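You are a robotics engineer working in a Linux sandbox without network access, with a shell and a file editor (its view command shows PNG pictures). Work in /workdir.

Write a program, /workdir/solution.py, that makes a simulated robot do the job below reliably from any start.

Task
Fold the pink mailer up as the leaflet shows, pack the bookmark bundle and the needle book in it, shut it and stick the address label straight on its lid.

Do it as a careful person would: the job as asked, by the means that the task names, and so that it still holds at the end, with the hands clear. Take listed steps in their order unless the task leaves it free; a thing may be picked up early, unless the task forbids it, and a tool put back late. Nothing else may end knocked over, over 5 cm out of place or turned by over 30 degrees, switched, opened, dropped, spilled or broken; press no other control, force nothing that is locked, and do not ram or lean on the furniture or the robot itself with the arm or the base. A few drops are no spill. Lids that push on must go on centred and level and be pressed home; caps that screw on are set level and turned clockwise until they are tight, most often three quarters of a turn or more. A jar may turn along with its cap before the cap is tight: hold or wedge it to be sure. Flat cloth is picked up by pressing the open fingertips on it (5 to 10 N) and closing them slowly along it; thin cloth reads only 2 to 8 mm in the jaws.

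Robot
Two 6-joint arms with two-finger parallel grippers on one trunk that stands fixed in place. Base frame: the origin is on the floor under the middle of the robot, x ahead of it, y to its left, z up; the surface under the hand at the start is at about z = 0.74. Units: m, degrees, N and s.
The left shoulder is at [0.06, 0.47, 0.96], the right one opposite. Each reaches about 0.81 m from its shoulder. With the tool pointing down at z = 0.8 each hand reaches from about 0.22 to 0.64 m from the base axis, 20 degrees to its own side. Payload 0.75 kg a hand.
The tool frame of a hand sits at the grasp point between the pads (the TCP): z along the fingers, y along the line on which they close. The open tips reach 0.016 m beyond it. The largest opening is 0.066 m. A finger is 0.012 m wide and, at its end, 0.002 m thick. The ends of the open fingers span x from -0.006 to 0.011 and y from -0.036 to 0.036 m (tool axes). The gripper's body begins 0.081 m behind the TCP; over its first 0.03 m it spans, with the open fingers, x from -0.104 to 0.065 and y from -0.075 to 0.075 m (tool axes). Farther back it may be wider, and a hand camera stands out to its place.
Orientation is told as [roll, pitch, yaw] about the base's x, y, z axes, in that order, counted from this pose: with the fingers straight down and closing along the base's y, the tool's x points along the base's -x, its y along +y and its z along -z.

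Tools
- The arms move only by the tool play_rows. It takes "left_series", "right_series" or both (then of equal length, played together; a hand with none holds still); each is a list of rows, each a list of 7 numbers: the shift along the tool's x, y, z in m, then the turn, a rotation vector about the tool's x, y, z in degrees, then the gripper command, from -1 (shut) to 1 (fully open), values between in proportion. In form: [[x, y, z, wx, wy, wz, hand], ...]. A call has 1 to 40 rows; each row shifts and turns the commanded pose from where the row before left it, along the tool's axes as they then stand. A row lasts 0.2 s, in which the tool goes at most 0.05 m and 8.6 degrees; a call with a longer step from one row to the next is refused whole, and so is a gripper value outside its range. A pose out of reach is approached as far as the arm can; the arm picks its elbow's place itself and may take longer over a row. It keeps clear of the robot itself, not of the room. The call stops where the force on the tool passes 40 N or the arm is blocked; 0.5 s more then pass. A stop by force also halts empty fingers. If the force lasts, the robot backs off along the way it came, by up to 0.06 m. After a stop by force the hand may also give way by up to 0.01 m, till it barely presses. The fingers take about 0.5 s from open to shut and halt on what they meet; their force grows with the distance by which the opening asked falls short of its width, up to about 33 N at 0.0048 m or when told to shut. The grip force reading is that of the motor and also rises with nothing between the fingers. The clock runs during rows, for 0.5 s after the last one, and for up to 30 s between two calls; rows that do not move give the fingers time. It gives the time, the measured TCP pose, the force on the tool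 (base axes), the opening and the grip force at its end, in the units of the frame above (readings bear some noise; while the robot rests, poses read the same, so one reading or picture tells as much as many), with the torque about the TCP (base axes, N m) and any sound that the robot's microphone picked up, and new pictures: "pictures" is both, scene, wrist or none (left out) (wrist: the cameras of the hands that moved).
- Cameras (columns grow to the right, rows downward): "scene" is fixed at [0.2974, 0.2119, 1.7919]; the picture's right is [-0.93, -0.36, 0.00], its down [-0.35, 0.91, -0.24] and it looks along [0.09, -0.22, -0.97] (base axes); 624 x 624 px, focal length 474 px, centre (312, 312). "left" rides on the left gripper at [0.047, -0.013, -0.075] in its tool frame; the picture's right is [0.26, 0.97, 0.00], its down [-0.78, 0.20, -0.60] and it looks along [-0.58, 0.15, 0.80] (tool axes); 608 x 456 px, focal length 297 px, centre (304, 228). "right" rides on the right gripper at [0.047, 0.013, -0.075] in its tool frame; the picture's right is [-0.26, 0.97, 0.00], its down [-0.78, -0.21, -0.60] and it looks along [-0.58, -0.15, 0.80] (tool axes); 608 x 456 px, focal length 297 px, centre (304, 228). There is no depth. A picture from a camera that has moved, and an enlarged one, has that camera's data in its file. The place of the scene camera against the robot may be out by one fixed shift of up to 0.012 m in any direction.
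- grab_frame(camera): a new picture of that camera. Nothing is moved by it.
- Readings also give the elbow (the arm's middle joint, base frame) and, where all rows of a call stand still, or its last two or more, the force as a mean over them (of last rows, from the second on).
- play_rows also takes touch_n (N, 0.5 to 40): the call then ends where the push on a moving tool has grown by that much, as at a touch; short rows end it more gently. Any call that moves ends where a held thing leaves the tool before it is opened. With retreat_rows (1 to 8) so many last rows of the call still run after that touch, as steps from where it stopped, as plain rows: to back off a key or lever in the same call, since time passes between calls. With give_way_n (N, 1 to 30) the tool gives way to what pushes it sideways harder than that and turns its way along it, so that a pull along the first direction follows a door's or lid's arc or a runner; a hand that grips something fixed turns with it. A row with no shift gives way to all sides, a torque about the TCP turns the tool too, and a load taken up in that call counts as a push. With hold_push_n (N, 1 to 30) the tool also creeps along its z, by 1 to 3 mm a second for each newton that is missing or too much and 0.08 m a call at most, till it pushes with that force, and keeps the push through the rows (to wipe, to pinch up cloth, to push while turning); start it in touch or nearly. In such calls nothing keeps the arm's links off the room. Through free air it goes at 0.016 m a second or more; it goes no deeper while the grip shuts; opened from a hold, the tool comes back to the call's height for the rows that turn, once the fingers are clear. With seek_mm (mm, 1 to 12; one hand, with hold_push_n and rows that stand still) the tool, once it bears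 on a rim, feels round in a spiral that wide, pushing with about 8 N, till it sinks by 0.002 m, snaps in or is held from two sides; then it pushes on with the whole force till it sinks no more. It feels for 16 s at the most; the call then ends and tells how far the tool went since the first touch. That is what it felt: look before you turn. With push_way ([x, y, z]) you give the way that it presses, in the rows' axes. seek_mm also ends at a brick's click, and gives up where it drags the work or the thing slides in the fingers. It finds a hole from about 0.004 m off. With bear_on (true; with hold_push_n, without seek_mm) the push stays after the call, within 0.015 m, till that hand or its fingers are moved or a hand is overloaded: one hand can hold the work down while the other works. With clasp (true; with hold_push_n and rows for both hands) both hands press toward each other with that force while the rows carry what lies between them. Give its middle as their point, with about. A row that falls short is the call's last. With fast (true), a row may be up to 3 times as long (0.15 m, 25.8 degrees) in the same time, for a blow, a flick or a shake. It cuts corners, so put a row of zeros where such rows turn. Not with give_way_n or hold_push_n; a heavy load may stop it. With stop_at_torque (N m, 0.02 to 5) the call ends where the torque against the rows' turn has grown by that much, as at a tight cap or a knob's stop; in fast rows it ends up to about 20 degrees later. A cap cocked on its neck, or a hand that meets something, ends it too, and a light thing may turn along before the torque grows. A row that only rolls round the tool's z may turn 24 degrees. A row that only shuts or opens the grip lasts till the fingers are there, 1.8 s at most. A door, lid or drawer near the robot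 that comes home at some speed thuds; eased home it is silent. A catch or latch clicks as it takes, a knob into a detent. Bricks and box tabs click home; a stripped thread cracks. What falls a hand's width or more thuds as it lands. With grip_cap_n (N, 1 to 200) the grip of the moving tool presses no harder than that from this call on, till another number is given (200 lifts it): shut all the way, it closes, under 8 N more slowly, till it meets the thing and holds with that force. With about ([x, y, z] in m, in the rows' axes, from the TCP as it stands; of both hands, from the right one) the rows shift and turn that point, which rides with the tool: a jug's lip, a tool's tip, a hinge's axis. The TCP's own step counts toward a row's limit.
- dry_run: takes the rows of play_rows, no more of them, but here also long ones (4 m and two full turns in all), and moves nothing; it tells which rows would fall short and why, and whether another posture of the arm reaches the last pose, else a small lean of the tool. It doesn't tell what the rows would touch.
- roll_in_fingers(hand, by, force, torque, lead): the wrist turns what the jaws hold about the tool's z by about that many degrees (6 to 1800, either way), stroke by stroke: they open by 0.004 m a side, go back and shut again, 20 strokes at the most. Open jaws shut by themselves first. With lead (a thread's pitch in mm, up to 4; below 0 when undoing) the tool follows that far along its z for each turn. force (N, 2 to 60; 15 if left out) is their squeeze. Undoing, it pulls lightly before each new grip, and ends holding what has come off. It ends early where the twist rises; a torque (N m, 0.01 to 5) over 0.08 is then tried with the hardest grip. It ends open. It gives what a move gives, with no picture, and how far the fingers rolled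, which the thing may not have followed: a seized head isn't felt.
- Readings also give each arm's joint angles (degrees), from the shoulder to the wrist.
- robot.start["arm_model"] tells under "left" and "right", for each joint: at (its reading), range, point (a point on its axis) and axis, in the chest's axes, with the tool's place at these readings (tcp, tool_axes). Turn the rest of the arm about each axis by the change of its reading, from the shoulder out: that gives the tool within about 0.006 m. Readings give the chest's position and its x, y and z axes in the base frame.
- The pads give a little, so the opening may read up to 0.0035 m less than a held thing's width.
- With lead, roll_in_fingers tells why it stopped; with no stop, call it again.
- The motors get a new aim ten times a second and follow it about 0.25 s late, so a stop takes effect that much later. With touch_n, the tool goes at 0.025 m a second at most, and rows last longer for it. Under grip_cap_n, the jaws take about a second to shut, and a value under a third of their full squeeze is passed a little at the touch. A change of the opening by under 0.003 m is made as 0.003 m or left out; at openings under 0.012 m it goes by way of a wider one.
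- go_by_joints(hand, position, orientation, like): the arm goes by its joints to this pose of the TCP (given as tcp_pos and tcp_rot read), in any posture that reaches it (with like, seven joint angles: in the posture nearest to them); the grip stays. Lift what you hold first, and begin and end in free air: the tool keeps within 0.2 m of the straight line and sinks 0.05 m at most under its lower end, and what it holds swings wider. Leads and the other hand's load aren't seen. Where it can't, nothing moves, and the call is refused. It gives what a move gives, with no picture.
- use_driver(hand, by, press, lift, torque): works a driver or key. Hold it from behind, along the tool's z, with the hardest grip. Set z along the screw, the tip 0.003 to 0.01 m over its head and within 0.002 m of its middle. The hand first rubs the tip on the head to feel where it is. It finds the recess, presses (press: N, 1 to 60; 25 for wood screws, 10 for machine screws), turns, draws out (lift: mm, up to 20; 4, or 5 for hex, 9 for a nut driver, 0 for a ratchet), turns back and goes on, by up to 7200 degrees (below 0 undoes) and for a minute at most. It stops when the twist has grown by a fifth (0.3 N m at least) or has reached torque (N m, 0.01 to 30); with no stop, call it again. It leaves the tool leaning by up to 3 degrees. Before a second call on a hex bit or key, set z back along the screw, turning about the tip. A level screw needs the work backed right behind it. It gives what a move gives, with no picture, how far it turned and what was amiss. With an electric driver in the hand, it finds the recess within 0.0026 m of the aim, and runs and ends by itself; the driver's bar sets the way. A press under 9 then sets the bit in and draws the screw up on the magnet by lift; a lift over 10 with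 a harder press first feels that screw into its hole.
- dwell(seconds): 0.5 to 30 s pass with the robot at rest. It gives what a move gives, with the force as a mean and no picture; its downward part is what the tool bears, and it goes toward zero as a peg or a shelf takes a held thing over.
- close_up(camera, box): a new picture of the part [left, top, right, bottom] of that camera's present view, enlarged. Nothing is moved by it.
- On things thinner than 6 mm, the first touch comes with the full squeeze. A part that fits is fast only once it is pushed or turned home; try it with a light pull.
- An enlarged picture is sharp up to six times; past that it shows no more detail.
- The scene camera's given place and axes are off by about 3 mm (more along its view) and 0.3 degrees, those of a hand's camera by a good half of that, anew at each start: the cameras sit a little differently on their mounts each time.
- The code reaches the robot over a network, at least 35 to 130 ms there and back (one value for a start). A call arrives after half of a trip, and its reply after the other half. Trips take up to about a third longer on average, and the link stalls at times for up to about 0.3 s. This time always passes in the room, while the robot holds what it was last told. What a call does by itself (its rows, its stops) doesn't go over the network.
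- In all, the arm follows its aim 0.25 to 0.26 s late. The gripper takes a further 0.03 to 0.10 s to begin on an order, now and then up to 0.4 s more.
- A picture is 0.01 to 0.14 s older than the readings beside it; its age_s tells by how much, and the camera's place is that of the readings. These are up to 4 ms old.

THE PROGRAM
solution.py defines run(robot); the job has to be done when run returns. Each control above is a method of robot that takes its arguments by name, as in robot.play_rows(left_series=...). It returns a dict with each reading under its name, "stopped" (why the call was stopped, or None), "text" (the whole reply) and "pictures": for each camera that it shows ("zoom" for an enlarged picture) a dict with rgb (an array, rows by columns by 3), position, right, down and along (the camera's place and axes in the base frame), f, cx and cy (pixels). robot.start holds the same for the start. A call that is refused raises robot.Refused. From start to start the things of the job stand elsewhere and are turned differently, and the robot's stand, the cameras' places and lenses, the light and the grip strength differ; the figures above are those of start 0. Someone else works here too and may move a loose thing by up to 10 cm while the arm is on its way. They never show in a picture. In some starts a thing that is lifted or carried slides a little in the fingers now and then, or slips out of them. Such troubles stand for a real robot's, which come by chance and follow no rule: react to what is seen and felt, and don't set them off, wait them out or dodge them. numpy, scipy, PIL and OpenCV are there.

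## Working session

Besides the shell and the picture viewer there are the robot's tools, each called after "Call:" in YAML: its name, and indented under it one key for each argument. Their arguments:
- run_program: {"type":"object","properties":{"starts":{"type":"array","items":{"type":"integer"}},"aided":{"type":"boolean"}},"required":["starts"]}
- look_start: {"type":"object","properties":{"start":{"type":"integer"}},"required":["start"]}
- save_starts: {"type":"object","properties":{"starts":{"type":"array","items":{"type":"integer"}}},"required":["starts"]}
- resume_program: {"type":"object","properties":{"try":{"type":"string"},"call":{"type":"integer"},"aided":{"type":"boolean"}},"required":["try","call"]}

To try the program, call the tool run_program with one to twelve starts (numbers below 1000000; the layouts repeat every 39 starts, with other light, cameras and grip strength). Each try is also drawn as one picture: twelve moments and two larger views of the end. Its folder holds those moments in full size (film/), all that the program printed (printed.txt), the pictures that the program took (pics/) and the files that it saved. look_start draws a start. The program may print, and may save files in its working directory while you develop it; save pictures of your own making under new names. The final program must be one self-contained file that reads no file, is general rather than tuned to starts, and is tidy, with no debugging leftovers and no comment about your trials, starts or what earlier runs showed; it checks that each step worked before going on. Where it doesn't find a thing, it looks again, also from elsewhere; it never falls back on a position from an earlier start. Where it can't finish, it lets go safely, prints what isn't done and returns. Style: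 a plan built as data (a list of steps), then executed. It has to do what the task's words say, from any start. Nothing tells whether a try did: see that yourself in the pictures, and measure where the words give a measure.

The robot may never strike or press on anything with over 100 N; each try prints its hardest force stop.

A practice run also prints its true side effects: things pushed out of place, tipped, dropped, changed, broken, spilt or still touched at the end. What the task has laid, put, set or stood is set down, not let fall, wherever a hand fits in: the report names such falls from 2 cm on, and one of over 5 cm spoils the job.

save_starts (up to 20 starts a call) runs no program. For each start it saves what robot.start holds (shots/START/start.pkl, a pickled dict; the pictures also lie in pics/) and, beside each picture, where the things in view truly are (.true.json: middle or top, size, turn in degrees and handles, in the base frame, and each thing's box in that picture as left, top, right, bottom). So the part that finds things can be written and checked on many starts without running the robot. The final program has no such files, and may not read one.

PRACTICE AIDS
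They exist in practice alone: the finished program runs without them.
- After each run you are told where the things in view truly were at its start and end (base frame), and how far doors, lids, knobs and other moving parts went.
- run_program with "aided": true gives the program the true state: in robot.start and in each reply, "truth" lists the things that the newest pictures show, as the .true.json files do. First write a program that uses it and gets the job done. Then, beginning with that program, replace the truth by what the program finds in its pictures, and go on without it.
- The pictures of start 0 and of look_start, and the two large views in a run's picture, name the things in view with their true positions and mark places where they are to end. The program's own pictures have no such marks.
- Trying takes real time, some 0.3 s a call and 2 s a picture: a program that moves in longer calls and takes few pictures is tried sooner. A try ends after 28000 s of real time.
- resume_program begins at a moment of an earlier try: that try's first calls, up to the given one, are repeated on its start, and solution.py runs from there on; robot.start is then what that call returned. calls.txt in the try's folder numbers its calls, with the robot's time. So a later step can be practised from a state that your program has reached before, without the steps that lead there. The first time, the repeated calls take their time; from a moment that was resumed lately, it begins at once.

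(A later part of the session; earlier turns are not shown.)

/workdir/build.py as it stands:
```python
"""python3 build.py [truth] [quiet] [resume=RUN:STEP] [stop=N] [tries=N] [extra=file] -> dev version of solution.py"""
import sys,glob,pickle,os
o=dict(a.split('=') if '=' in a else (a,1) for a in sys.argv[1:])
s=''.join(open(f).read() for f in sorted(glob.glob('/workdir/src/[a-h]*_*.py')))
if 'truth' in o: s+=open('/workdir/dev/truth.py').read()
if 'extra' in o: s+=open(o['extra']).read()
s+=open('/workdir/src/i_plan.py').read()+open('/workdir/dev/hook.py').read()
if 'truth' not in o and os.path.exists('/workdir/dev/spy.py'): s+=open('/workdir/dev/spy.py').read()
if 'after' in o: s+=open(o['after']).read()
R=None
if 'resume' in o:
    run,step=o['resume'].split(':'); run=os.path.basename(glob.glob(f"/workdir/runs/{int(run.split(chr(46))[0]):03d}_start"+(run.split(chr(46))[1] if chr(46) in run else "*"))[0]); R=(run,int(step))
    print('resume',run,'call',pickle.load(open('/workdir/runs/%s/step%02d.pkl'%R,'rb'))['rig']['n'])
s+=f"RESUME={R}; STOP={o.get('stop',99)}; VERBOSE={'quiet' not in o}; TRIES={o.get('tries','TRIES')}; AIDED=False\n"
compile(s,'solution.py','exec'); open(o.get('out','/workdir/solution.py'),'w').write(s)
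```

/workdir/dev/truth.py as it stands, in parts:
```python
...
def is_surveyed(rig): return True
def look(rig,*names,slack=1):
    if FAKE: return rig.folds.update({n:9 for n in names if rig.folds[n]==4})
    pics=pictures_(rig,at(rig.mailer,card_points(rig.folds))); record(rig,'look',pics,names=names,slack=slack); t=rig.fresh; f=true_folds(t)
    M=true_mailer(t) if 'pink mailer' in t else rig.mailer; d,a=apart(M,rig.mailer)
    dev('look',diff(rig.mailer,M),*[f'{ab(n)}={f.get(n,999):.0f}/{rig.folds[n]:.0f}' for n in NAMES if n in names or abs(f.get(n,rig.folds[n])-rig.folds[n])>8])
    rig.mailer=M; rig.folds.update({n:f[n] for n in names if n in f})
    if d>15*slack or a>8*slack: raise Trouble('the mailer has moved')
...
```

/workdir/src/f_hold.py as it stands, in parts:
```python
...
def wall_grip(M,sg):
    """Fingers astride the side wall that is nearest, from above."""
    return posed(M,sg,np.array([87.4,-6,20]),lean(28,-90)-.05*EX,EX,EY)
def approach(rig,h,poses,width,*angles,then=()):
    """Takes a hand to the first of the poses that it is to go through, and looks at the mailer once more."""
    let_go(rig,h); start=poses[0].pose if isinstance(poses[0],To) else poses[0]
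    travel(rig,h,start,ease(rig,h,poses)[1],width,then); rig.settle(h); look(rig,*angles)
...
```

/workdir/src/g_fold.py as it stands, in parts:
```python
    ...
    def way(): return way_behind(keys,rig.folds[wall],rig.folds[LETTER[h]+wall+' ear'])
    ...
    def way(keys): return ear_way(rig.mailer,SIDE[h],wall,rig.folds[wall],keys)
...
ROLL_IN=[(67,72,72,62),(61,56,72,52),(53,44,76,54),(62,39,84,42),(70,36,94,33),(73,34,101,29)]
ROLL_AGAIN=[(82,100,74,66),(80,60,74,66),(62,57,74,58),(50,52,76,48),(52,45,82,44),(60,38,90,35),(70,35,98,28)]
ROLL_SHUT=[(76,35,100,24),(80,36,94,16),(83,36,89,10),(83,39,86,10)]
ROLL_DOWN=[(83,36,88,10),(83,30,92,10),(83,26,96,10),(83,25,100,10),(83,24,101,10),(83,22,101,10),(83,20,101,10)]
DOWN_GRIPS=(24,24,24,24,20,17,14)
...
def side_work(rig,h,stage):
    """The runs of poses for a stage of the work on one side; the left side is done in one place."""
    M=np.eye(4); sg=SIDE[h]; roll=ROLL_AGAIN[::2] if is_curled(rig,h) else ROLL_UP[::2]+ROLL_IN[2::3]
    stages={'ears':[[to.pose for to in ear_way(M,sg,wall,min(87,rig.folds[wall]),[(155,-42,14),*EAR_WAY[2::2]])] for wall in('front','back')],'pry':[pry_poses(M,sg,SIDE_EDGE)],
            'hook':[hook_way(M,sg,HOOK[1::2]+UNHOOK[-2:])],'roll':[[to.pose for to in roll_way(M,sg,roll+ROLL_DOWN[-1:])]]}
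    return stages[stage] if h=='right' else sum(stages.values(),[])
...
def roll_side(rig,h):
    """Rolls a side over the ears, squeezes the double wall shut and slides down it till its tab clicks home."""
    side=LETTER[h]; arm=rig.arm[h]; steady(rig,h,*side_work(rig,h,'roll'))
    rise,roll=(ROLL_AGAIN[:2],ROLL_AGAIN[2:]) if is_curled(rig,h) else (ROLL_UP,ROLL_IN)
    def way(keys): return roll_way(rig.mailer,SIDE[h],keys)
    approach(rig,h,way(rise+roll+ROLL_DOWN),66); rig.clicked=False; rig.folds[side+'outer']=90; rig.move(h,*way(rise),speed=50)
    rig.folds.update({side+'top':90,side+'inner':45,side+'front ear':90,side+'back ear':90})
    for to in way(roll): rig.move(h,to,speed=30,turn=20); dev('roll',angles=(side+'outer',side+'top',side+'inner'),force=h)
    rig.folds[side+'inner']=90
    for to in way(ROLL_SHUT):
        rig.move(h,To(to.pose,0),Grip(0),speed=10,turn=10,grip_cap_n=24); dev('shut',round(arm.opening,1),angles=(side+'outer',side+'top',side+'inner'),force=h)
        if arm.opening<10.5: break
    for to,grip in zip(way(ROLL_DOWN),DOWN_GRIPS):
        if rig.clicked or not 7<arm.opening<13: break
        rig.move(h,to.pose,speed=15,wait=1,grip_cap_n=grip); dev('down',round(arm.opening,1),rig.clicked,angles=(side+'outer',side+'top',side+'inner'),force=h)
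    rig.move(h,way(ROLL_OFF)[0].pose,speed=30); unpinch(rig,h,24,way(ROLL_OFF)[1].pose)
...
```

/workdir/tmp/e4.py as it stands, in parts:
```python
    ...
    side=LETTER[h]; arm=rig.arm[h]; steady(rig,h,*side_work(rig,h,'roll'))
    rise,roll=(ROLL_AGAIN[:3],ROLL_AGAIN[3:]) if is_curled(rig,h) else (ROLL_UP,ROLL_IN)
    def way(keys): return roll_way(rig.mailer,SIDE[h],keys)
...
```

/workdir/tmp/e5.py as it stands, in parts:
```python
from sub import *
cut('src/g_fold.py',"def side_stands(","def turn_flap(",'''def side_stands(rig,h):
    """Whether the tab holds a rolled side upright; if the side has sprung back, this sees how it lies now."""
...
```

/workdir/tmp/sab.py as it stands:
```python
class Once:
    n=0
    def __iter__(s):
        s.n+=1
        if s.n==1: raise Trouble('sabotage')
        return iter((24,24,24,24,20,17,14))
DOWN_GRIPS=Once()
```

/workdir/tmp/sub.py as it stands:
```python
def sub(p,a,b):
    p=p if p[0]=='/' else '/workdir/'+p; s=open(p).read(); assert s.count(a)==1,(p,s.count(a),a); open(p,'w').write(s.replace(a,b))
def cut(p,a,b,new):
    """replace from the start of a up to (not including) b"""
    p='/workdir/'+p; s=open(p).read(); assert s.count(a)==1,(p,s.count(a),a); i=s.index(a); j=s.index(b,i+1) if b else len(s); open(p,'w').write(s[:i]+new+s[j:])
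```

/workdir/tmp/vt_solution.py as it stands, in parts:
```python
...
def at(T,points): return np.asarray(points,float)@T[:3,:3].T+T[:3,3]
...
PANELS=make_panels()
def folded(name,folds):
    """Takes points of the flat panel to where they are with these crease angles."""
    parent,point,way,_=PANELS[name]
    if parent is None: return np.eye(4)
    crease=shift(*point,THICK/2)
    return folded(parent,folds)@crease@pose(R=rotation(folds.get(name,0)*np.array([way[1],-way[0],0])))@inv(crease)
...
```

Call:
resume_program:
  try: "080_start46"
  call: 490
  aided: true

```text
start 46: the program ran to its end; ended at 815 s after 79 calls; force stops 0; side effects: none; picture: runs/084_start46/film.png
truly, at the start (base frame, m): pink mailer middle [0.341, -0.089, 0.741], turned -82.0 degrees; bookmark bundle middle [0.414, 0.317, 0.753], turned 103.0 degrees; pink mailer inside top [0.345, -0.089, 0.743], turned -82.0 degrees; needle book middle [0.518, 0.337, 0.753], turned 97.0 degrees; address label middle [0.412, -0.387, 0.815], turned -97.0 degrees; pink mailer left inner wall middle [0.314, 0.094, 0.741], turned to -0.0 degrees (shut 90.0, open 0.0); pink mailer left wall top middle [0.319, 0.063, 0.741], turned to -0.0 degrees (shut 90.0, open 0.0); pink mailer left back ear middle [0.404, 0.031, 0.741], turned to 0.0 degrees (shut 90.0, open 0.0); white order tray middle [0.468, 0.327, 0.746], turned 101.0 degrees; pink mailer left outer wall middle [0.324, 0.03, 0.741], turned to -0.0 degrees (shut 90.0, open 0.0); pink mailer left lid wing middle [0.486, 0.034, 0.741], turned to 0.0 degrees (shut 90.0, open 0.0); pink mailer right outer wall middle [0.359, -0.208, 0.741], turned to -0.0 degrees (shut 90.0, open 0.0); pink mailer right front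 ear middle [0.278, -0.209, 0.741], turned to -0.0 degrees (shut 90.0, open 0.0); pink mailer front wall middle [0.261, -0.101, 0.741], turned to 0.0 degrees (shut 90.0, open 0.0); pink mailer left front ear middle [0.247, 0.008, 0.741], turned to -0.0 degrees (shut 90.0, open 0.0); pink mailer right wall top middle [0.363, -0.241, 0.741], turned to -0.0 degrees (shut 90.0, open 0.0)
truly, at the end (base frame, m): pink mailer middle [0.361, -0.03, 0.741], turned -101.0 degrees; bookmark bundle middle [0.414, 0.317, 0.753], turned 103.0 degrees; pink mailer inside top [0.365, -0.031, 0.743], turned -101.0 degrees; needle book middle [0.518, 0.337, 0.753], turned 97.0 degrees; address label middle [0.412, -0.387, 0.815], turned -97.0 degrees; pink mailer left wall top middle [0.378, 0.056, 0.801], turned to 89.1 degrees (shut 90.0, open 0.0); pink mailer left front ear middle [0.35, 0.061, 0.769], turned to 89.4 degrees (shut 90.0, open 0.0); pink mailer left inner wall middle [0.377, 0.052, 0.772], turned to 90.2 degrees (shut 90.0, open 0.0); pink mailer left outer wall middle [0.378, 0.059, 0.771], turned to 89.5 degrees (shut 90.0, open 0.0); pink mailer right inner wall middle [0.341, -0.134, 0.811], turned to 74.2 degrees (shut 90.0, open 0.0); pink mailer left back ear middle [0.407, 0.051, 0.77], turned to 89.4 degrees (shut 90.0, open 0.0); pink mailer right lid wing middle [0.42, -0.144, 0.843], turned to -0.1 degrees (shut 90.0, open 0.0); pink mailer front wall middle [0.311, -0.021, 0.771], turned to 91.1 degrees (shut 90.0, open 0.0); pink mailer right wall top middle [0.337, -0.156, 0.791], turned to 18.9 degrees (shut 90.0, open 0.0); pink mailer left lid wing middle [0.454, 0.055, 0.846], turned to 12.8 degrees (shut 90.0, open 0.0); pink mailer right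 front ear middle [0.317, -0.111, 0.769], turned to 89.2 degrees (shut 90.0, open 0.0)
truly, parts that move: pink mailer left inner wall turns from 90 (shut) to 0 (open) degrees: -0 at the start, -0 to 96.7 on the way, 90.2 at the end; pink mailer left wall top turns from 90 (shut) to 0 (open) degrees: -0 at the start, -0 to 90.4 on the way, 89.1 at the end; pink mailer left back ear turns from 90 (shut) to 0 (open) degrees: 0 at the start, 0 to 89.4 on the way, 89.4 at the end; pink mailer left outer wall turns from 90 (shut) to 0 (open) degrees: -0 at the start, -0 to 89.6 on the way, 89.5 at the end; pink mailer left lid wing turns from 90 (shut) to 0 (open) degrees: 0 at the start, 0 to 12.8 on the way, 12.8 at the end; pink mailer right outer wall turns from 90 (shut) to 0 (open) degrees: -0 at the start, -0 to 90.9 on the way, 75.7 at the end; pink mailer right front ear turns from 90 (shut) to 0 (open) degrees: -0 at the start, -0 to 133.4 on the way, 89.2 at the end; pink mailer front wall turns from 90 (shut) to 0 (open) degrees: 0 at the start, 0 to 91.4 on the way, 91.1 at the end
Trouble: sabotage.
Trouble: the right side has sprung back.
FAILED 12 roll the right side in and lock it
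calls 569 sim 814 real 88
```

```bash
cd /workdir && tail -n +11 runs/084_start46/log.txt | cut -c1-150
```

```text
515 758 shut 8.7 RO=90 RT=68 RI=112 lag[ 1 -1 -1] F[-12   5   0]
515 758 TROUBLE sabotage
520 765 look (-0.4,-0.3,0.1) err(-1.7,0.7,-0.8) 1127/7 RO=55/51(e90,s1) RT=93/56(e90,s7) RI=18/59(e90,s9)
520 765 look (-1.0,-0.5,-0.1) err(-2.3,0.5,-0.9) 1129/5 RO=53/51(e52,s1) RT=63/56(e54,s8) RI=53/59(e62,s9)
520 765 NOT DONE roll the right side in and lock it
523 765 look (-0.1,0.1,0.0) err(-2.4,0.6,-0.9) 1155/2
529 774 look (0.3,0.3,0.1) err(-2.0,0.9,-0.8) 1149/19
531 778 pinch side wall 8.4
535 779 look (0.9,-1.4,-1.4) err(-2.7,2.1,-0.2) 865/16
540 786 look (-0.0,-1.6,-0.6) err(-2.7,0.6,-0.8) 874/11
543 790 roll RO=65 RT=53 RI=64 lag[ 1  0 -2] F[ 7 -2  5]
545 791 roll RO=79 RT=47 RI=69 lag[-2  0 -2] F[12 -6  5]
547 792 roll RO=83 RT=28 RI=88 lag[ 1  0 -6] F[13 -5 10]
549 794 roll RO=88 RT=-9 RI=123 lag[  7   0 -11] F[11 -5 14]
551 795 roll RO=89 RT=-7 RI=121 lag[ 16   0 -19] F[ 9 -4 17]
553 796 shut 42.3 RO=90 RT=-6 RI=120 lag[ 20   1 -17] F[ 1 -2 12]
555 799 shut 36.5 RO=91 RT=-6 RI=122 lag[ 15   4 -13] F[-12   2   6]
557 801 shut 29.3 RO=91 RT=-7 RI=124 lag[ 12   4 -15] F[-5  0 11]
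559 802 shut 26.1 RO=91 RT=-12 RI=129 lag[ 11   4 -13] F[-9  2  9]
564 807 look (1.1,-2.0,0.2) err(-2.2,1.5,-0.6) 752/14 RO=78/76(e90,s1) RT=18/18(e90,s10) RI=96/85(e90,s10)
564 807 look (0.9,-1.9,0.2) err(-2.4,1.5,-0.6) 753/12 RO=78/76(e52,s1) RT=50/18(e54,s9) RI=64/85(e62,s9)
564 807 TROUBLE the right side has sprung back
569 814 look (-0.9,0.0,0.2) err(-2.1,0.8,-0.4) 1265/15 RO=53/999(e78,s1) RT=30/19(e50,s8) RI=62/74(e64,s8)
569 814 look (-0.6,0.2,0.3) err(-1.8,1.0,-0.3) 1262/14 RO=52/999(e52,s1) RT=46/19(e54,s7) RI=47/74(e62,s7)
569 814 NOT DONE roll the right side in and lock it
569 814 == end
```

```bash
cd /workdir && cat > tmp/e6.py <<'EOF'
from sub import *
cut('src/g_fold.py',"ROLL_AGAIN=","ROLL_SHUT=","ROLL_AGAIN=[(80,100,74,66),(77,61,74,66),(56,65,74,66),(60,63,74,46),(71,60,74,24),(69,53,76,26),(63,45,79,32),(57,36,85,38),(63,33,93,33),(71,33,100,26)]\n")
sub('src/g_fold.py',"(ROLL_AGAIN[:2],ROLL_AGAIN[2:])","(ROLL_AGAIN[:3],ROLL_AGAIN[3:])")
sub('src/g_fold.py',"roll=ROLL_AGAIN[::2] if","roll=ROLL_AGAIN[::3] if")
EOF
cd tmp && python3 e6.py && cd .. && python3 build.py resume=80.46:12 stop=13 tries=2 after=tmp/sab.py
```

```text
resume 080_start46 call 490
```

Call:
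resume_program:
  try: "080_start46"
  call: 490
  aided: true

```text
start 46: the program ran to its end; ended at 815 s after 83 calls; force stops 0; side effects: none; picture: runs/085_start46/film.png
truly, at the start (base frame, m): pink mailer middle [0.341, -0.089, 0.741], turned -82.0 degrees; bookmark bundle middle [0.414, 0.317, 0.753], turned 103.0 degrees; pink mailer inside top [0.345, -0.089, 0.743], turned -82.0 degrees; needle book middle [0.518, 0.337, 0.753], turned 97.0 degrees; address label middle [0.412, -0.387, 0.815], turned -97.0 degrees; pink mailer left inner wall middle [0.314, 0.094, 0.741], turned to -0.0 degrees (shut 90.0, open 0.0); pink mailer left wall top middle [0.319, 0.063, 0.741], turned to -0.0 degrees (shut 90.0, open 0.0); pink mailer left back ear middle [0.404, 0.031, 0.741], turned to 0.0 degrees (shut 90.0, open 0.0); white order tray middle [0.468, 0.327, 0.746], turned 101.0 degrees; pink mailer left outer wall middle [0.324, 0.03, 0.741], turned to -0.0 degrees (shut 90.0, open 0.0); pink mailer left lid wing middle [0.486, 0.034, 0.741], turned to 0.0 degrees (shut 90.0, open 0.0); pink mailer right outer wall middle [0.359, -0.208, 0.741], turned to -0.0 degrees (shut 90.0, open 0.0); pink mailer right front ear middle [0.278, -0.209, 0.741], turned to -0.0 degrees (shut 90.0, open 0.0); pink mailer front wall middle [0.261, -0.101, 0.741], turned to 0.0 degrees (shut 90.0, open 0.0); pink mailer left front ear middle [0.247, 0.008, 0.741], turned to -0.0 degrees (shut 90.0, open 0.0); pink mailer right wall top middle [0.363, -0.241, 0.741], turned to -0.0 degrees (shut 90.0, open 0.0)
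truly, at the end (base frame, m): pink mailer middle [0.356, -0.034, 0.741], turned -101.0 degrees; bookmark bundle middle [0.414, 0.317, 0.753], turned 103.0 degrees; pink mailer inside top [0.36, -0.034, 0.743], turned -101.0 degrees; needle book middle [0.518, 0.337, 0.753], turned 97.0 degrees; address label middle [0.412, -0.387, 0.815], turned -97.0 degrees; pink mailer left wall top middle [0.372, 0.053, 0.8], turned to 92.2 degrees (shut 90.0, open 0.0); pink mailer left front ear middle [0.343, 0.058, 0.77], turned to 89.4 degrees (shut 90.0, open 0.0); pink mailer left outer wall middle [0.373, 0.056, 0.771], turned to 89.5 degrees (shut 90.0, open 0.0); pink mailer left inner wall middle [0.371, 0.049, 0.772], turned to 87.1 degrees (shut 90.0, open 0.0); pink mailer right inner wall middle [0.335, -0.143, 0.814], turned to 71.2 degrees (shut 90.0, open 0.0); pink mailer right lid wing middle [0.411, -0.147, 0.844], turned to -0.1 degrees (shut 90.0, open 0.0); pink mailer left back ear middle [0.4, 0.047, 0.769], turned to 89.5 degrees (shut 90.0, open 0.0); pink mailer left lid wing middle [0.444, 0.052, 0.846], turned to 12.8 degrees (shut 90.0, open 0.0); pink mailer right wall top middle [0.332, -0.161, 0.79], turned to 12.0 degrees (shut 90.0, open 0.0); pink mailer front wall middle [0.305, -0.024, 0.771], turned to 89.3 degrees (shut 90.0, open 0.0); pink mailer lid middle [0.429, -0.048, 0.844], turned to -30.5 degrees (shut 90.0, open 0.0)
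truly, parts that move: pink mailer left inner wall turns from 90 (shut) to 0 (open) degrees: -0 at the start, -0 to 96.7 on the way, 87.1 at the end; pink mailer left wall top turns from 90 (shut) to 0 (open) degrees: -0 at the start, -0 to 94.8 on the way, 92.2 at the end; pink mailer left back ear turns from 90 (shut) to 0 (open) degrees: 0 at the start, 0 to 89.8 on the way, 89.5 at the end; pink mailer left outer wall turns from 90 (shut) to 0 (open) degrees: -0 at the start, -0 to 90.4 on the way, 89.5 at the end; pink mailer left lid wing turns from 90 (shut) to 0 (open) degrees: 0 at the start, 0 to 12.8 on the way, 12.8 at the end; pink mailer right outer wall turns from 90 (shut) to 0 (open) degrees: -0 at the start, -0 to 90.6 on the way, 50.6 at the end; pink mailer right front ear turns from 90 (shut) to 0 (open) degrees: -0 at the start, -0 to 100.8 on the way, 87.7 at the end; pink mailer front wall turns from 90 (shut) to 0 (open) degrees: 0 at the start, 0 to 89.3 on the way, 89.3 at the end
Trouble: sabotage.
Trouble: the right side has sprung back.
FAILED 12 roll the right side in and lock it
calls 573 sim 814 real 98
```

```bash
cd /workdir && tail -n +18 runs/085_start46/log.txt | cut -c1-150
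```

```text
531 777 pinch side wall 8.4
535 778 look (-1.1,-0.5,-0.7) err(-2.8,1.7,-0.3) 877/14
540 785 look (-0.1,-2.1,-0.9) err(-3.1,0.6,-1.2) 903/9
543 789 roll RO=66 RT=-6 RI=115 lag[-2 -1  1] F[11 -5  4]
545 790 roll RO=66 RT=-6 RI=116 lag[-1 -1  1] F[-4  2 -4]
547 791 roll RO=68 RT=-6 RI=118 lag[-1 -1 -2] F[13 -7 10]
549 793 roll RO=70 RT=-4 RI=120 lag[-1 -1 -6] F[ 9 -4 16]
551 794 roll RO=78 RT=-5 RI=123 lag[ 3 -1 -9] F[12 -6 16]
553 795 roll RO=84 RT=-4 RI=123 lag[10  1 -7] F[ 3 -2  5]
555 796 roll RO=84 RT=2 RI=119 lag[14  3 -8] F[ 1 -3  6]
557 798 shut 55.1 RO=83 RT=4 RI=119 lag[13  6 -5] F[-18   4  -1]
559 800 shut 55.1 RO=80 RT=4 RI=119 lag[10  7 -2] F[-20   4   0]
561 802 shut 55.1 RO=77 RT=2 RI=119 lag[ 9  6 -5] F[-15   3   1]
563 804 shut 55.1 RO=76 RT=0 RI=119 lag[ 8  6 -3] F[-16   4   0]
568 807 look (11.6,-8.5,0.3) err(-3.4,1.0,-0.9) 759/8 RO=70/71(e90,s1) RT=28/1(e90,s8) RI=94/117(e90,s8)
568 807 look (11.4,-8.3,0.3) err(-3.6,1.1,-0.8) 752/9 RO=70/71(e52,s1) RT=58/1(e54,s9) RI=63/117(e62,s9)
568 807 TROUBLE the right side has sprung back
573 814 look (-5.6,1.5,-0.3) err(-2.6,0.6,-0.2) 1229/12 RO=51/51(e70,s1) RT=35/12(e28,s7) RI=47/71(e94,s7)
573 814 look (-5.6,1.5,-0.3) err(-2.6,0.6,-0.2) 1228/12 RO=51/51(e52,s1) RT=39/12(e54,s7) RI=43/71(e62,s7)
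573 814 NOT DONE roll the right side in and lock it
573 814 == end
```

```bash
cd /workdir/tmp && cat > x4.py <<'EOF'
from vt import *
for t,i in((53,64),(56,59)):
  for o in(51,60,70,80,88):
    f={'R outer':o,'R top':t,'R inner':i}; print(o,'corner out',at(folded('R outer',f),(149.8,0,0))[::2],'hinge top',at(folded('R inner',f),(156.6,0,0))[::2],'tip top',at(folded('R inner',f),(213.3,0,0))[::2],'tab',at(folded('R inner',f),(216.2,0,0))[::2])
print(at(folded('R front ear',{'front':90,'R front ear':90}),[(*p,0) for p in PANELS['R front ear'][3]]))
EOF
python3 x4.py; ls ../runs/085_start46 ../runs/085_start46/film
```

```text
51 corner out [129.   46.4] hinge top [126.6  55.2] tip top [71.1 67. ] tab [68.3 67.6]
60 corner out [121.5  51.8] hinge top [117.7  60.2] tip top [61.1 63.1] tab [58.2 63.3]
70 corner out [112.3  56.4] hinge top [107.1  63.9] tip top [50.8 57. ] tab [47.9 56.7]
80 corner out [102.4  59.3] hinge top [96.  65.8] tip top [41.8 49.2] tab [39.  48.4]
88 corner out [94.3 60.3] hinge top [87.  65.9] tip top [35.6 41.9] tab [33.  40.7]
51 corner out [129.   46.4] hinge top [126.3  55.1] tip top [71.3 68.8] tab [68.5 69.5]
60 corner out [121.5  51.8] hinge top [117.4  60. ] tip top [61.  64.9] tab [58.1 65.2]
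70 corner out [112.3  56.4] hinge top [106.9  63.7] tip top [50.4 58.8] tab [47.5 58.5]
80 corner out [102.4  59.3] hinge top [95.8 65.6] tip top [41.  50.9] tab [38.2 50.2]
88 corner out [94.3 60.3] hinge top [86.8 65.6] tip top [34.6 43.5] tab [31.9 42.4]
[[ 88.8 -51.5  58.1]
 [ 88.8 -29.4  56.6]
 [ 88.8  -4.3  42.2]
 [ 88.8  -4.3   8.7]
 [ 88.8  -8.4   4.4]
 [ 88.8 -51.5   4.4]]
../runs/085_start46:
calls.txt
film
film.png
log.txt
pics
printed.txt
rec_0493_look.pkl
rec_0498_look.pkl
rec_0520_look.pkl
rec_0523_look.pkl
rec_0529_look.pkl
rec_0535_look.pkl
rec_0540_look.pkl
rec_0568_look.pkl
rec_0573_look.pkl
solution.py
step12.pkl

../runs/085_start46/film:
00_733s.png
01_749s.png
02_752s.png
03_753s.png
04_756s.png
05_789s.png
06_791s.png
07_794s.png
08_796s.png
09_798s.png
10_802s.png
11_815s.png
```

```bash
cd /workdir && cat > tmp/e6.py <<'EOF'
from sub import *
cut('src/g_fold.py',"ROLL_AGAIN=","ROLL_SHUT=","ROLL_AGAIN=[(97,100,72,44),(97,59,72,44),(81,60,72,44),(68,63,72,44),(70,61,74,25),(69,53,76,26),(63,45,79,32),(57,36,85,38),(63,33,93,33),(71,33,100,26)]\n")
sub('src/g_fold.py',"(ROLL_AGAIN[:3],ROLL_AGAIN[3:])","(ROLL_AGAIN[:2],ROLL_AGAIN[2:])")
sub('src/g_fold.py',"approach(rig,h,way(rise+roll+ROLL_DOWN),66)","approach(rig,h,way(rise+roll+ROLL_DOWN),rise[0][3])")
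EOF
cd tmp && python3 e6.py && cd .. && python3 build.py resume=80.46:12 stop=13 tries=2 after=tmp/sab.py
```

```text
resume 080_start46 call 490
```

Call:
resume_program:
  try: "080_start46"
  call: 490
  aided: true

```text
start 46: the program ran to its end; ended at 822 s after 95 calls; force stops 0; side effects: order box left side is still touched; order box left inner is still touched; picture: runs/086_start46/film.png
truly, at the start (base frame, m): pink mailer middle [0.341, -0.089, 0.741], turned -82.0 degrees; bookmark bundle middle [0.414, 0.317, 0.753], turned 103.0 degrees; pink mailer inside top [0.345, -0.089, 0.743], turned -82.0 degrees; needle book middle [0.518, 0.337, 0.753], turned 97.0 degrees; address label middle [0.412, -0.387, 0.815], turned -97.0 degrees; pink mailer left inner wall middle [0.314, 0.094, 0.741], turned to -0.0 degrees (shut 90.0, open 0.0); pink mailer left wall top middle [0.319, 0.063, 0.741], turned to -0.0 degrees (shut 90.0, open 0.0); pink mailer left back ear middle [0.404, 0.031, 0.741], turned to 0.0 degrees (shut 90.0, open 0.0); white order tray middle [0.468, 0.327, 0.746], turned 101.0 degrees; pink mailer left outer wall middle [0.324, 0.03, 0.741], turned to -0.0 degrees (shut 90.0, open 0.0); pink mailer left lid wing middle [0.486, 0.034, 0.741], turned to 0.0 degrees (shut 90.0, open 0.0); pink mailer right outer wall middle [0.359, -0.208, 0.741], turned to -0.0 degrees (shut 90.0, open 0.0); pink mailer right front ear middle [0.278, -0.209, 0.741], turned to -0.0 degrees (shut 90.0, open 0.0); pink mailer front wall middle [0.261, -0.101, 0.741], turned to 0.0 degrees (shut 90.0, open 0.0); pink mailer left front ear middle [0.247, 0.008, 0.741], turned to -0.0 degrees (shut 90.0, open 0.0);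 pink mailer right wall top middle [0.363, -0.241, 0.741], turned to -0.0 degrees (shut 90.0, open 0.0)
truly, at the end (base frame, m): pink mailer middle [0.364, -0.028, 0.743], turned -100.0 degrees; bookmark bundle middle [0.414, 0.317, 0.753], turned 103.0 degrees; pink mailer inside top [0.368, -0.029, 0.745], turned -100.0 degrees; address label middle [0.412, -0.387, 0.815], turned -97.0 degrees; pink mailer left outer wall middle [0.38, 0.062, 0.771], turned to 89.6 degrees (shut 90.0, open 0.0); pink mailer left inner wall middle [0.379, 0.056, 0.771], turned to 85.8 degrees (shut 90.0, open 0.0); pink mailer left front ear middle [0.351, 0.064, 0.77], turned to 89.4 degrees (shut 90.0, open 0.0); pink mailer left wall top middle [0.38, 0.06, 0.8], turned to 94.7 degrees (shut 90.0, open 0.0); pink mailer right wall top middle [0.349, -0.113, 0.804], turned to 86.8 degrees (shut 90.0, open 0.0); pink mailer left back ear middle [0.408, 0.054, 0.77], turned to 89.4 degrees (shut 90.0, open 0.0); pink mailer right inner wall middle [0.349, -0.11, 0.776], turned to 92.4 degrees (shut 90.0, open 0.0); pink mailer right outer wall middle [0.348, -0.117, 0.775], turned to 89.5 degrees (shut 90.0, open 0.0); pink mailer right back ear middle [0.377, -0.119, 0.773], turned to 89.4 degrees (shut 90.0, open 0.0); pink mailer right front ear middle [0.32, -0.108, 0.773], turned to 89.4 degrees (shut 90.0, open 0.0); pink mailer right lid wing middle [0.423, -0.139, 0.847], turned to -0.1 degrees (shut 90.0, open 0.0); pink mailer front wall middle [0.313, -0.018, 0.773], turned to 89.5 degrees (shut 90.0, open 0.0)
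truly, parts that move: pink mailer left inner wall turns from 90 (shut) to 0 (open) degrees: -0 at the start, -0 to 96.7 on the way, 85.8 at the end; pink mailer left wall top turns from 90 (shut) to 0 (open) degrees: -0 at the start, -0 to 94.7 on the way, 94.7 at the end; pink mailer left back ear turns from 90 (shut) to 0 (open) degrees: 0 at the start, 0 to 89.4 on the way, 89.4 at the end; pink mailer left outer wall turns from 90 (shut) to 0 (open) degrees: -0 at the start, -0 to 89.6 on the way, 89.6 at the end; pink mailer left lid wing turns from 90 (shut) to 0 (open) degrees: 0 at the start, 0 to 12.8 on the way, 12.8 at the end; pink mailer right outer wall turns from 90 (shut) to 0 (open) degrees: -0 at the start, -0 to 90.6 on the way, 89.5 at the end; pink mailer right front ear turns from 90 (shut) to 0 (open) degrees: -0 at the start, -0 to 96.1 on the way, 89.4 at the end; pink mailer front wall turns from 90 (shut) to 0 (open) degrees: 0 at the start, 0 to 89.5 on the way, 89.5 at the end
Trouble: sabotage.
calls 585 sim 821 real 115
```

```bash
cd /workdir && tail -n +20 runs/086_start46/log.txt | cut -c1-150
```

```text
540 787 look (-0.2,-1.9,-0.8) err(-2.8,0.8,-1.3) 859/11
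543 791 roll RO=59 RT=56 RI=62 lag[ 0 -1 -2] F[ 8 -4  5]
545 792 roll RO=66 RT=55 RI=62 lag[ 0 -2  1] F[ 9 -5  2]
547 793 roll RO=85 RT=50 RI=74 lag[-1 -1  0] F[11 -5  2]
549 795 roll RO=84 RT=60 RI=72 lag[ 0 -2 -1] F[ 7 -3  4]
551 796 roll RO=84 RT=58 RI=74 lag[ 0 -2 -3] F[ 9 -5  4]
553 797 roll RO=85 RT=58 RI=77 lag[ 2 -2 -3] F[10 -4  3]
555 798 roll RO=87 RT=62 RI=83 lag[ 2 -2 -2] F[10 -4  2]
557 800 roll RO=88 RT=69 RI=87 lag[ 2 -1 -2] F[10 -4  2]
559 802 shut 9.6 RO=90 RT=67 RI=113 lag[ 2 -1  0] F[-12   6  -2]
561 803 down 8.1 False RO=90 RT=60 RI=119 lag[3 0 0] F[-16   6  -7]
563 804 down 8.4 False RO=90 RT=66 RI=114 lag[ 3 -1 -4] F[12 -6  5]
565 806 down 9.0 False RO=90 RT=72 RI=108 lag[ 2 -1 -7] F[15 -7 13]
567 807 down 10.1 False RO=90 RT=78 RI=102 lag[ 2 -2 -7] F[18 -8 13]
568 808 heard: click
569 808 down 10.7 True RO=90 RT=80 RI=101 lag[ 2 -2 -8] F[17 -8 15]
574 812 look (-3.1,0.6,0.7) err(-3.9,1.8,-0.6) 896/13 RO=90/90(e90,s1) RT=94/79(e90,s10) RI=93/100(e90,s10)
574 812 look (-3.2,0.6,0.7) err(-4.1,1.8,-0.6) 905/14 RO=90/90(e52,s1) RT=53/79(e54,s10) RI=56/100(e62,s11)
579 815 look (-0.3,0.2,0.1) err(-4.4,2.1,-0.5) 782/7
582 821 pressed True RO=90 RT=87 RI=92
585 821 look (0.2,-0.3,-0.2) err(-4.2,1.7,-0.7) 813/10 RO=90/90(e90,s1) RT=87/87(e90,s13) RI=90/92(e90,s15)
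585 821 look (0.1,-0.3,-0.2) err(-4.3,1.7,-0.7) 826/8 RO=90/90(e52,s1) RT=52/87(e54,s10) RI=56/92(e62,s11)
585 821 == end
```

```bash
cd /workdir && cat fk.sh && cp solution.py tmp/keep.py && B="" sh fk.sh 0 7 2>&1 | tail -20
```

```text
cd /workdir; python3 build.py truth tries=1 out=tmp/fake_solution.py $B && OMP_NUM_THREADS=1 OPENBLAS_NUM_THREADS=1 python3 dev/fake2.py "$@"
  File "/workdir/dev/fake2.py", line 54, in one
    f=Fake(n); t=time.time(); G['print']=lambda *a:f.out.append(' '.join(map(str,a))) if a[0]=='FAILED' else None; G['run'](f)
                                                                                                                   ~~~~~~~~^^^
  File "<string>", line 1307, in run
  File "<string>", line 1231, in carry_out
  File "<string>", line 1225, in attempt
  File "<string>", line 941, in lock_side
  File "<string>", line 933, in side_stands
TypeError: look() got an unexpected keyword argument 'otherwise'
"""

The above exception was the direct cause of the following exception:

Traceback (most recent call last):
  File "/workdir/dev/fake2.py", line 60, in <module>
    for o in p.imap(one,starts): print(o,flush=True)
             ~~~~~~^^^^^^^^^^^^
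TypeError: look() got an unexpected keyword argument 'otherwise'
```

```bash
cd /workdir && sed -i 's/^def look(rig,\*names,slack=1)/def look(rig,*names,slack=1,otherwise=None)/' dev/truth.py && grep -n 'def look' dev/truth.py dev/fake2.py; B="" sh fk.sh 0 7 2>&1 | tail -12 | cut -c1-250; python3 build.py quiet
```

```text
dev/truth.py:63:def look(rig,*names,slack=1,otherwise=None):
dev/truth.py:74:def look_again(rig,h,name,T): return T
0: sim 1001s flips 6
   roll the right side in: l.rail/r.rail:2(roll_side)
7: sim 1008s flips 12
   roll the right side in: l.rail/r.rail:2(roll_side)
```

```bash
cd /workdir && sed -i 's/(83,25,100,10),(83,24,101,10),(83,22,101,10),(83,20,101,10)/(83,25,99,10),(83,24,100,10),(83,22,100,10),(83,20,100,10)/' src/g_fold.py && sed -i 's/lean(28,-90)-.05\*EX/lean(28,-90)-.07*EX/' src/f_hold.py && B="" sh fk.sh 0 7 2>&1 | tail -12 | cut -c1-250; python3 build.py quiet
```

```text
0: sim 1001s flips 6
   roll the right side in: l.rail/r.rail:4(roll_side)
7: sim 1008s flips 12
   roll the right side in: l.rail/r.rail:4(roll_side)
```

Call:
run_program:
  starts: [4,6,8,9,13,18,19,20,22,23]
  aided: true

```text
start 4: the program ran to its end; ended at 1246 s after 872 calls; force stops 2, the hardest at 40 N; side effects: none; picture: runs/087_start4/film.png
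truly, at the start (base frame, m): pink mailer middle [0.344, -0.038, 0.741], turned -114.0 degrees; bookmark bundle middle [0.506, 0.25, 0.753], turned 177.0 degrees; pink mailer inside top [0.347, -0.04, 0.743], turned -114.0 degrees; needle book middle [0.515, 0.355, 0.753], turned 171.0 degrees; address label middle [0.412, -0.4, 0.815], turned -98.0 degrees; pink mailer right outer wall middle [0.295, -0.149, 0.741], turned to -0.0 degrees (shut 90.0, open 0.0); pink mailer right wall top middle [0.281, -0.179, 0.741], turned to -0.0 degrees (shut 90.0, open 0.0); pink mailer right back ear middle [0.372, -0.171, 0.741], turned to 0.0 degrees (shut 90.0, open 0.0); pink mailer right inner wall middle [0.268, -0.208, 0.741], turned to -0.0 degrees (shut 90.0, open 0.0); pink mailer left front ear middle [0.316, 0.094, 0.741], turned to -0.0 degrees (shut 90.0, open 0.0); pink mailer right front ear middle [0.226, -0.107, 0.741], turned to -0.0 degrees (shut 90.0, open 0.0); pink mailer left wall top middle [0.406, 0.102, 0.741], turned to -0.0 degrees (shut 90.0, open 0.0); pink mailer back wall middle [0.418, -0.071, 0.741], turned to -0.0 degrees (shut 90.0, open 0.0); pink mailer left inner wall middle [0.419, 0.131, 0.741], turned to -0.0 degrees (shut 90.0, open 0.0); pink mailer left outer wall middle [0.393, 0.072, 0.741], turned to -0.0 degrees (shut 90.0, open 0.0); pink mailer right lid wing middle [0.449, -0.196, 0.741], turned to 0.0 degrees (shut 90.0, open 0.0)
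truly, at the end (base frame, m): pink mailer middle [0.348, 0.013, 0.741], turned -80.0 degrees; address label middle [0.35, -0.009, 0.8], turned -79.0 degrees; label feeder middle [0.456, -0.408, 0.777], turned -98.0 degrees; white order tray middle [0.51, 0.305, 0.746], turned 175.0 degrees; pink mailer left wall top middle [0.332, 0.1, 0.8], turned to 92.9 degrees (shut 90.0, open 0.0); pink mailer left outer wall middle [0.332, 0.103, 0.771], turned to 89.5 degrees (shut 90.0, open 0.0); pink mailer left inner wall middle [0.333, 0.096, 0.771], turned to 86.4 degrees (shut 90.0, open 0.0); pink mailer left front ear middle [0.303, 0.094, 0.77], turned to 89.4 degrees (shut 90.0, open 0.0); pink mailer left lid wing middle [0.335, 0.09, 0.777], turned to 94.4 degrees (shut 90.0, open 0.0); pink mailer right wall top middle [0.364, -0.073, 0.801], turned to 86.0 degrees (shut 90.0, open 0.0); pink mailer right front ear middle [0.335, -0.078, 0.77], turned to 89.4 degrees (shut 90.0, open 0.0); pink mailer right outer wall middle [0.365, -0.076, 0.771], turned to 89.5 degrees (shut 90.0, open 0.0); pink mailer right inner wall middle [0.363, -0.069, 0.772], turned to 93.2 degrees (shut 90.0, open 0.0); pink mailer right lid wing middle [0.363, -0.063, 0.777], turned to 94.1 degrees (shut 90.0, open 0.0); pink mailer lid middle [0.349, 0.013, 0.798], turned to 91.5 degrees (shut 90.0, open 0.0); yellow t-shirt middle [0.6, -0.63, 0.78], its own corners (two of the hem, then the upper outer ends) [[0.587, -0.66, 0.751], [0.596, -0.602, 0.747], [0.571, -0.544, 0.746], [0.654, -0.68, 0.746]], the middle of its top edge [0.604, -0.587, 0.791], 17% lying open
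truly, parts that move: pink mailer right outer wall turns from 90 (shut) to 0 (open) degrees: -0 at the start, -5.5 to 90.5 on the way, 89.5 at the end; pink mailer right wall top turns from 90 (shut) to 0 (open) degrees: -0 at the start, -0.3 to 98.4 on the way, 86 at the end; pink mailer right back ear turns from 90 (shut) to 0 (open) degrees: 0 at the start, -59 to 158.4 on the way, 89.5 at the end; pink mailer right inner wall turns from 90 (shut) to 0 (open) degrees: -0 at the start, -0 to 119.6 on the way, 93.2 at the end; pink mailer left front ear turns from 90 (shut) to 0 (open) degrees: -0 at the start, -33.8 to 163.5 on the way, 89.4 at the end; pink mailer right front ear turns from 90 (shut) to 0 (open) degrees: -0 at the start, -32.7 to 158.3 on the way, 89.4 at the end; pink mailer left wall top turns from 90 (shut) to 0 (open) degrees: -0 at the start, -1.4 to 97.9 on the way, 92.9 at the end; pink mailer back wall turns from 90 (shut) to 0 (open) degrees: -0 at the start, -0 to 155 on the way, 91.2 at the end
Trouble: a hand was stopped.
Trouble: a hand was stopped.
calls 872 sim 1246 real 1198

start 6: the program ran to its end; ended at 1245 s after 835 calls; force stops 0; side effects: none; picture: runs/087_start6/film.png
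truly, at the start (base frame, m): pink mailer middle [0.338, 0.009, 0.741], turned -82.0 degrees; bookmark bundle middle [0.361, 0.291, 0.753], turned -174.0 degrees; pink mailer inside top [0.342, 0.01, 0.743], turned -82.0 degrees; needle book middle [0.353, 0.396, 0.753], turned -180.0 degrees; address label middle [0.356, -0.395, 0.815], turned -91.0 degrees; pink mailer right outer wall middle [0.354, -0.11, 0.741], turned to -0.0 degrees (shut 90.0, open 0.0); pink mailer right wall top middle [0.358, -0.143, 0.741], turned to -0.0 degrees (shut 90.0, open 0.0); pink mailer right front ear middle [0.273, -0.11, 0.741], turned to -0.0 degrees (shut 90.0, open 0.0); pink mailer right inner wall middle [0.362, -0.175, 0.741], turned to -0.0 degrees (shut 90.0, open 0.0); pink mailer right back ear middle [0.431, -0.089, 0.741], turned to 0.0 degrees (shut 90.0, open 0.0); pink mailer front wall middle [0.258, -0.002, 0.741], turned to 0.0 degrees (shut 90.0, open 0.0); pink mailer back wall middle [0.418, 0.02, 0.741], turned to -0.0 degrees (shut 90.0, open 0.0); pink mailer right lid wing middle [0.51, -0.07, 0.741], turned to 0.0 degrees (shut 90.0, open 0.0); white order tray middle [0.357, 0.346, 0.746], turned -176.0 degrees; pink mailer left inner wall middle [0.313, 0.193, 0.741], turned to -0.0 degrees (shut 90.0, open 0.0); pink mailer lid middle [0.497, 0.03, 0.741], turned to -0.0 degrees (shut 90.0, open 0.0)
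truly, at the end (base frame, m): pink mailer middle [0.364, 0.021, 0.741], turned -89.0 degrees; address label middle [0.368, 0.0, 0.8], turned -87.0 degrees; label feeder middle [0.399, -0.397, 0.777], turned -91.0 degrees; white order tray middle [0.357, 0.346, 0.746], turned -176.0 degrees; pink mailer left wall top middle [0.362, 0.108, 0.8], turned to 93.4 degrees (shut 90.0, open 0.0); pink mailer left outer wall middle [0.362, 0.112, 0.771], turned to 89.5 degrees (shut 90.0, open 0.0); pink mailer left front ear middle [0.333, 0.108, 0.77], turned to 89.4 degrees (shut 90.0, open 0.0); pink mailer left inner wall middle [0.362, 0.105, 0.771], turned to 85.9 degrees (shut 90.0, open 0.0); pink mailer left lid wing middle [0.364, 0.099, 0.777], turned to 92.3 degrees (shut 90.0, open 0.0); pink mailer right wall top middle [0.366, -0.067, 0.8], turned to 93.6 degrees (shut 90.0, open 0.0); yellow t-shirt middle [0.55, -0.63, 0.78], its own corners (two of the hem, then the upper outer ends) [[0.537, -0.66, 0.751], [0.546, -0.602, 0.747], [0.521, -0.544, 0.746], [0.604, -0.68, 0.746]], the middle of its top edge [0.554, -0.587, 0.791], 17% lying open; pink mailer right front ear middle [0.337, -0.068, 0.77], turned to 89.4 degrees (shut 90.0, open 0.0); pink mailer right outer wall middle [0.366, -0.07, 0.771], turned to 89.5 degrees (shut 90.0, open 0.0); pink mailer right inner wall middle [0.366, -0.063, 0.771], turned to 85.7 degrees (shut 90.0, open 0.0); pink mailer right lid wing middle [0.367, -0.058, 0.777], turned to 92.4 degrees (shut 90.0, open 0.0); pink mailer lid middle [0.364, 0.021, 0.798], turned to 91.5 degrees (shut 90.0, open 0.0)
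truly, parts that move: pink mailer right outer wall turns from 90 (shut) to 0 (open) degrees: -0 at the start, -5.5 to 90.5 on the way, 89.5 at the end; pink mailer right wall top turns from 90 (shut) to 0 (open) degrees: -0 at the start, -0.2 to 98.5 on the way, 93.6 at the end; pink mailer right front ear turns from 90 (shut) to 0 (open) degrees: -0 at the start, -37.2 to 158.3 on the way, 89.4 at the end; pink mailer right inner wall turns from 90 (shut) to 0 (open) degrees: -0 at the start, -0 to 119 on the way, 85.7 at the end; pink mailer right back ear turns from 90 (shut) to 0 (open) degrees: 0 at the start, -58.5 to 159.5 on the way, 89.4 at the end; pink mailer front wall turns from 90 (shut) to 0 (open) degrees: 0 at the start, 0 to 149 on the way, 89.3 at the end; pink mailer back wall turns from 90 (shut) to 0 (open) degrees: -0 at the start, -0.1 to 154.8 on the way, 91.2 at the end; pink mailer right lid wing turns from 90 (shut) to 0 (open) degrees: 0 at the start, 0 to 162.2 on the way, 92.4 at the end
calls 835 sim 1245 real 1228

start 8: the program ran to its end; ended at 1304 s after 928 calls; force stops 1, the hardest at 40 N; side effects: none; picture: runs/087_start8/film.png
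truly, at the start (base frame, m): pink mailer middle [0.382, -0.066, 0.741], turned -112.0 degrees; bookmark bundle middle [0.411, 0.293, 0.753], turned 145.0 degrees; pink mailer inside top [0.385, -0.067, 0.743], turned -112.0 degrees; needle book middle [0.475, 0.376, 0.753], turned 139.0 degrees; address label middle [0.44, -0.378, 0.815], turned -112.0 degrees; pink mailer right back ear middle [0.413, -0.198, 0.741], turned to 0.0 degrees (shut 90.0, open 0.0); pink mailer right outer wall middle [0.336, -0.177, 0.741], turned to -0.0 degrees (shut 90.0, open 0.0); pink mailer back wall middle [0.457, -0.097, 0.741], turned to -0.0 degrees (shut 90.0, open 0.0); pink mailer right wall top middle [0.323, -0.208, 0.741], turned to -0.0 degrees (shut 90.0, open 0.0); pink mailer right inner wall middle [0.311, -0.237, 0.741], turned to -0.0 degrees (shut 90.0, open 0.0); pink mailer right front ear middle [0.266, -0.137, 0.741], turned to -0.0 degrees (shut 90.0, open 0.0); pink mailer right lid wing middle [0.492, -0.22, 0.741], turned to 0.0 degrees (shut 90.0, open 0.0); pink mailer front wall middle [0.307, -0.035, 0.741], turned to 0.0 degrees (shut 90.0, open 0.0); pink mailer lid middle [0.53, -0.127, 0.741], turned to -0.0 degrees (shut 90.0, open 0.0); pink mailer left inner wall middle [0.452, 0.106, 0.741], turned to -0.0 degrees (shut 90.0, open 0.0); pink mailer left front ear middle [0.35, 0.066, 0.741], turned to -0.0 degrees (shut 90.0, open 0.0)
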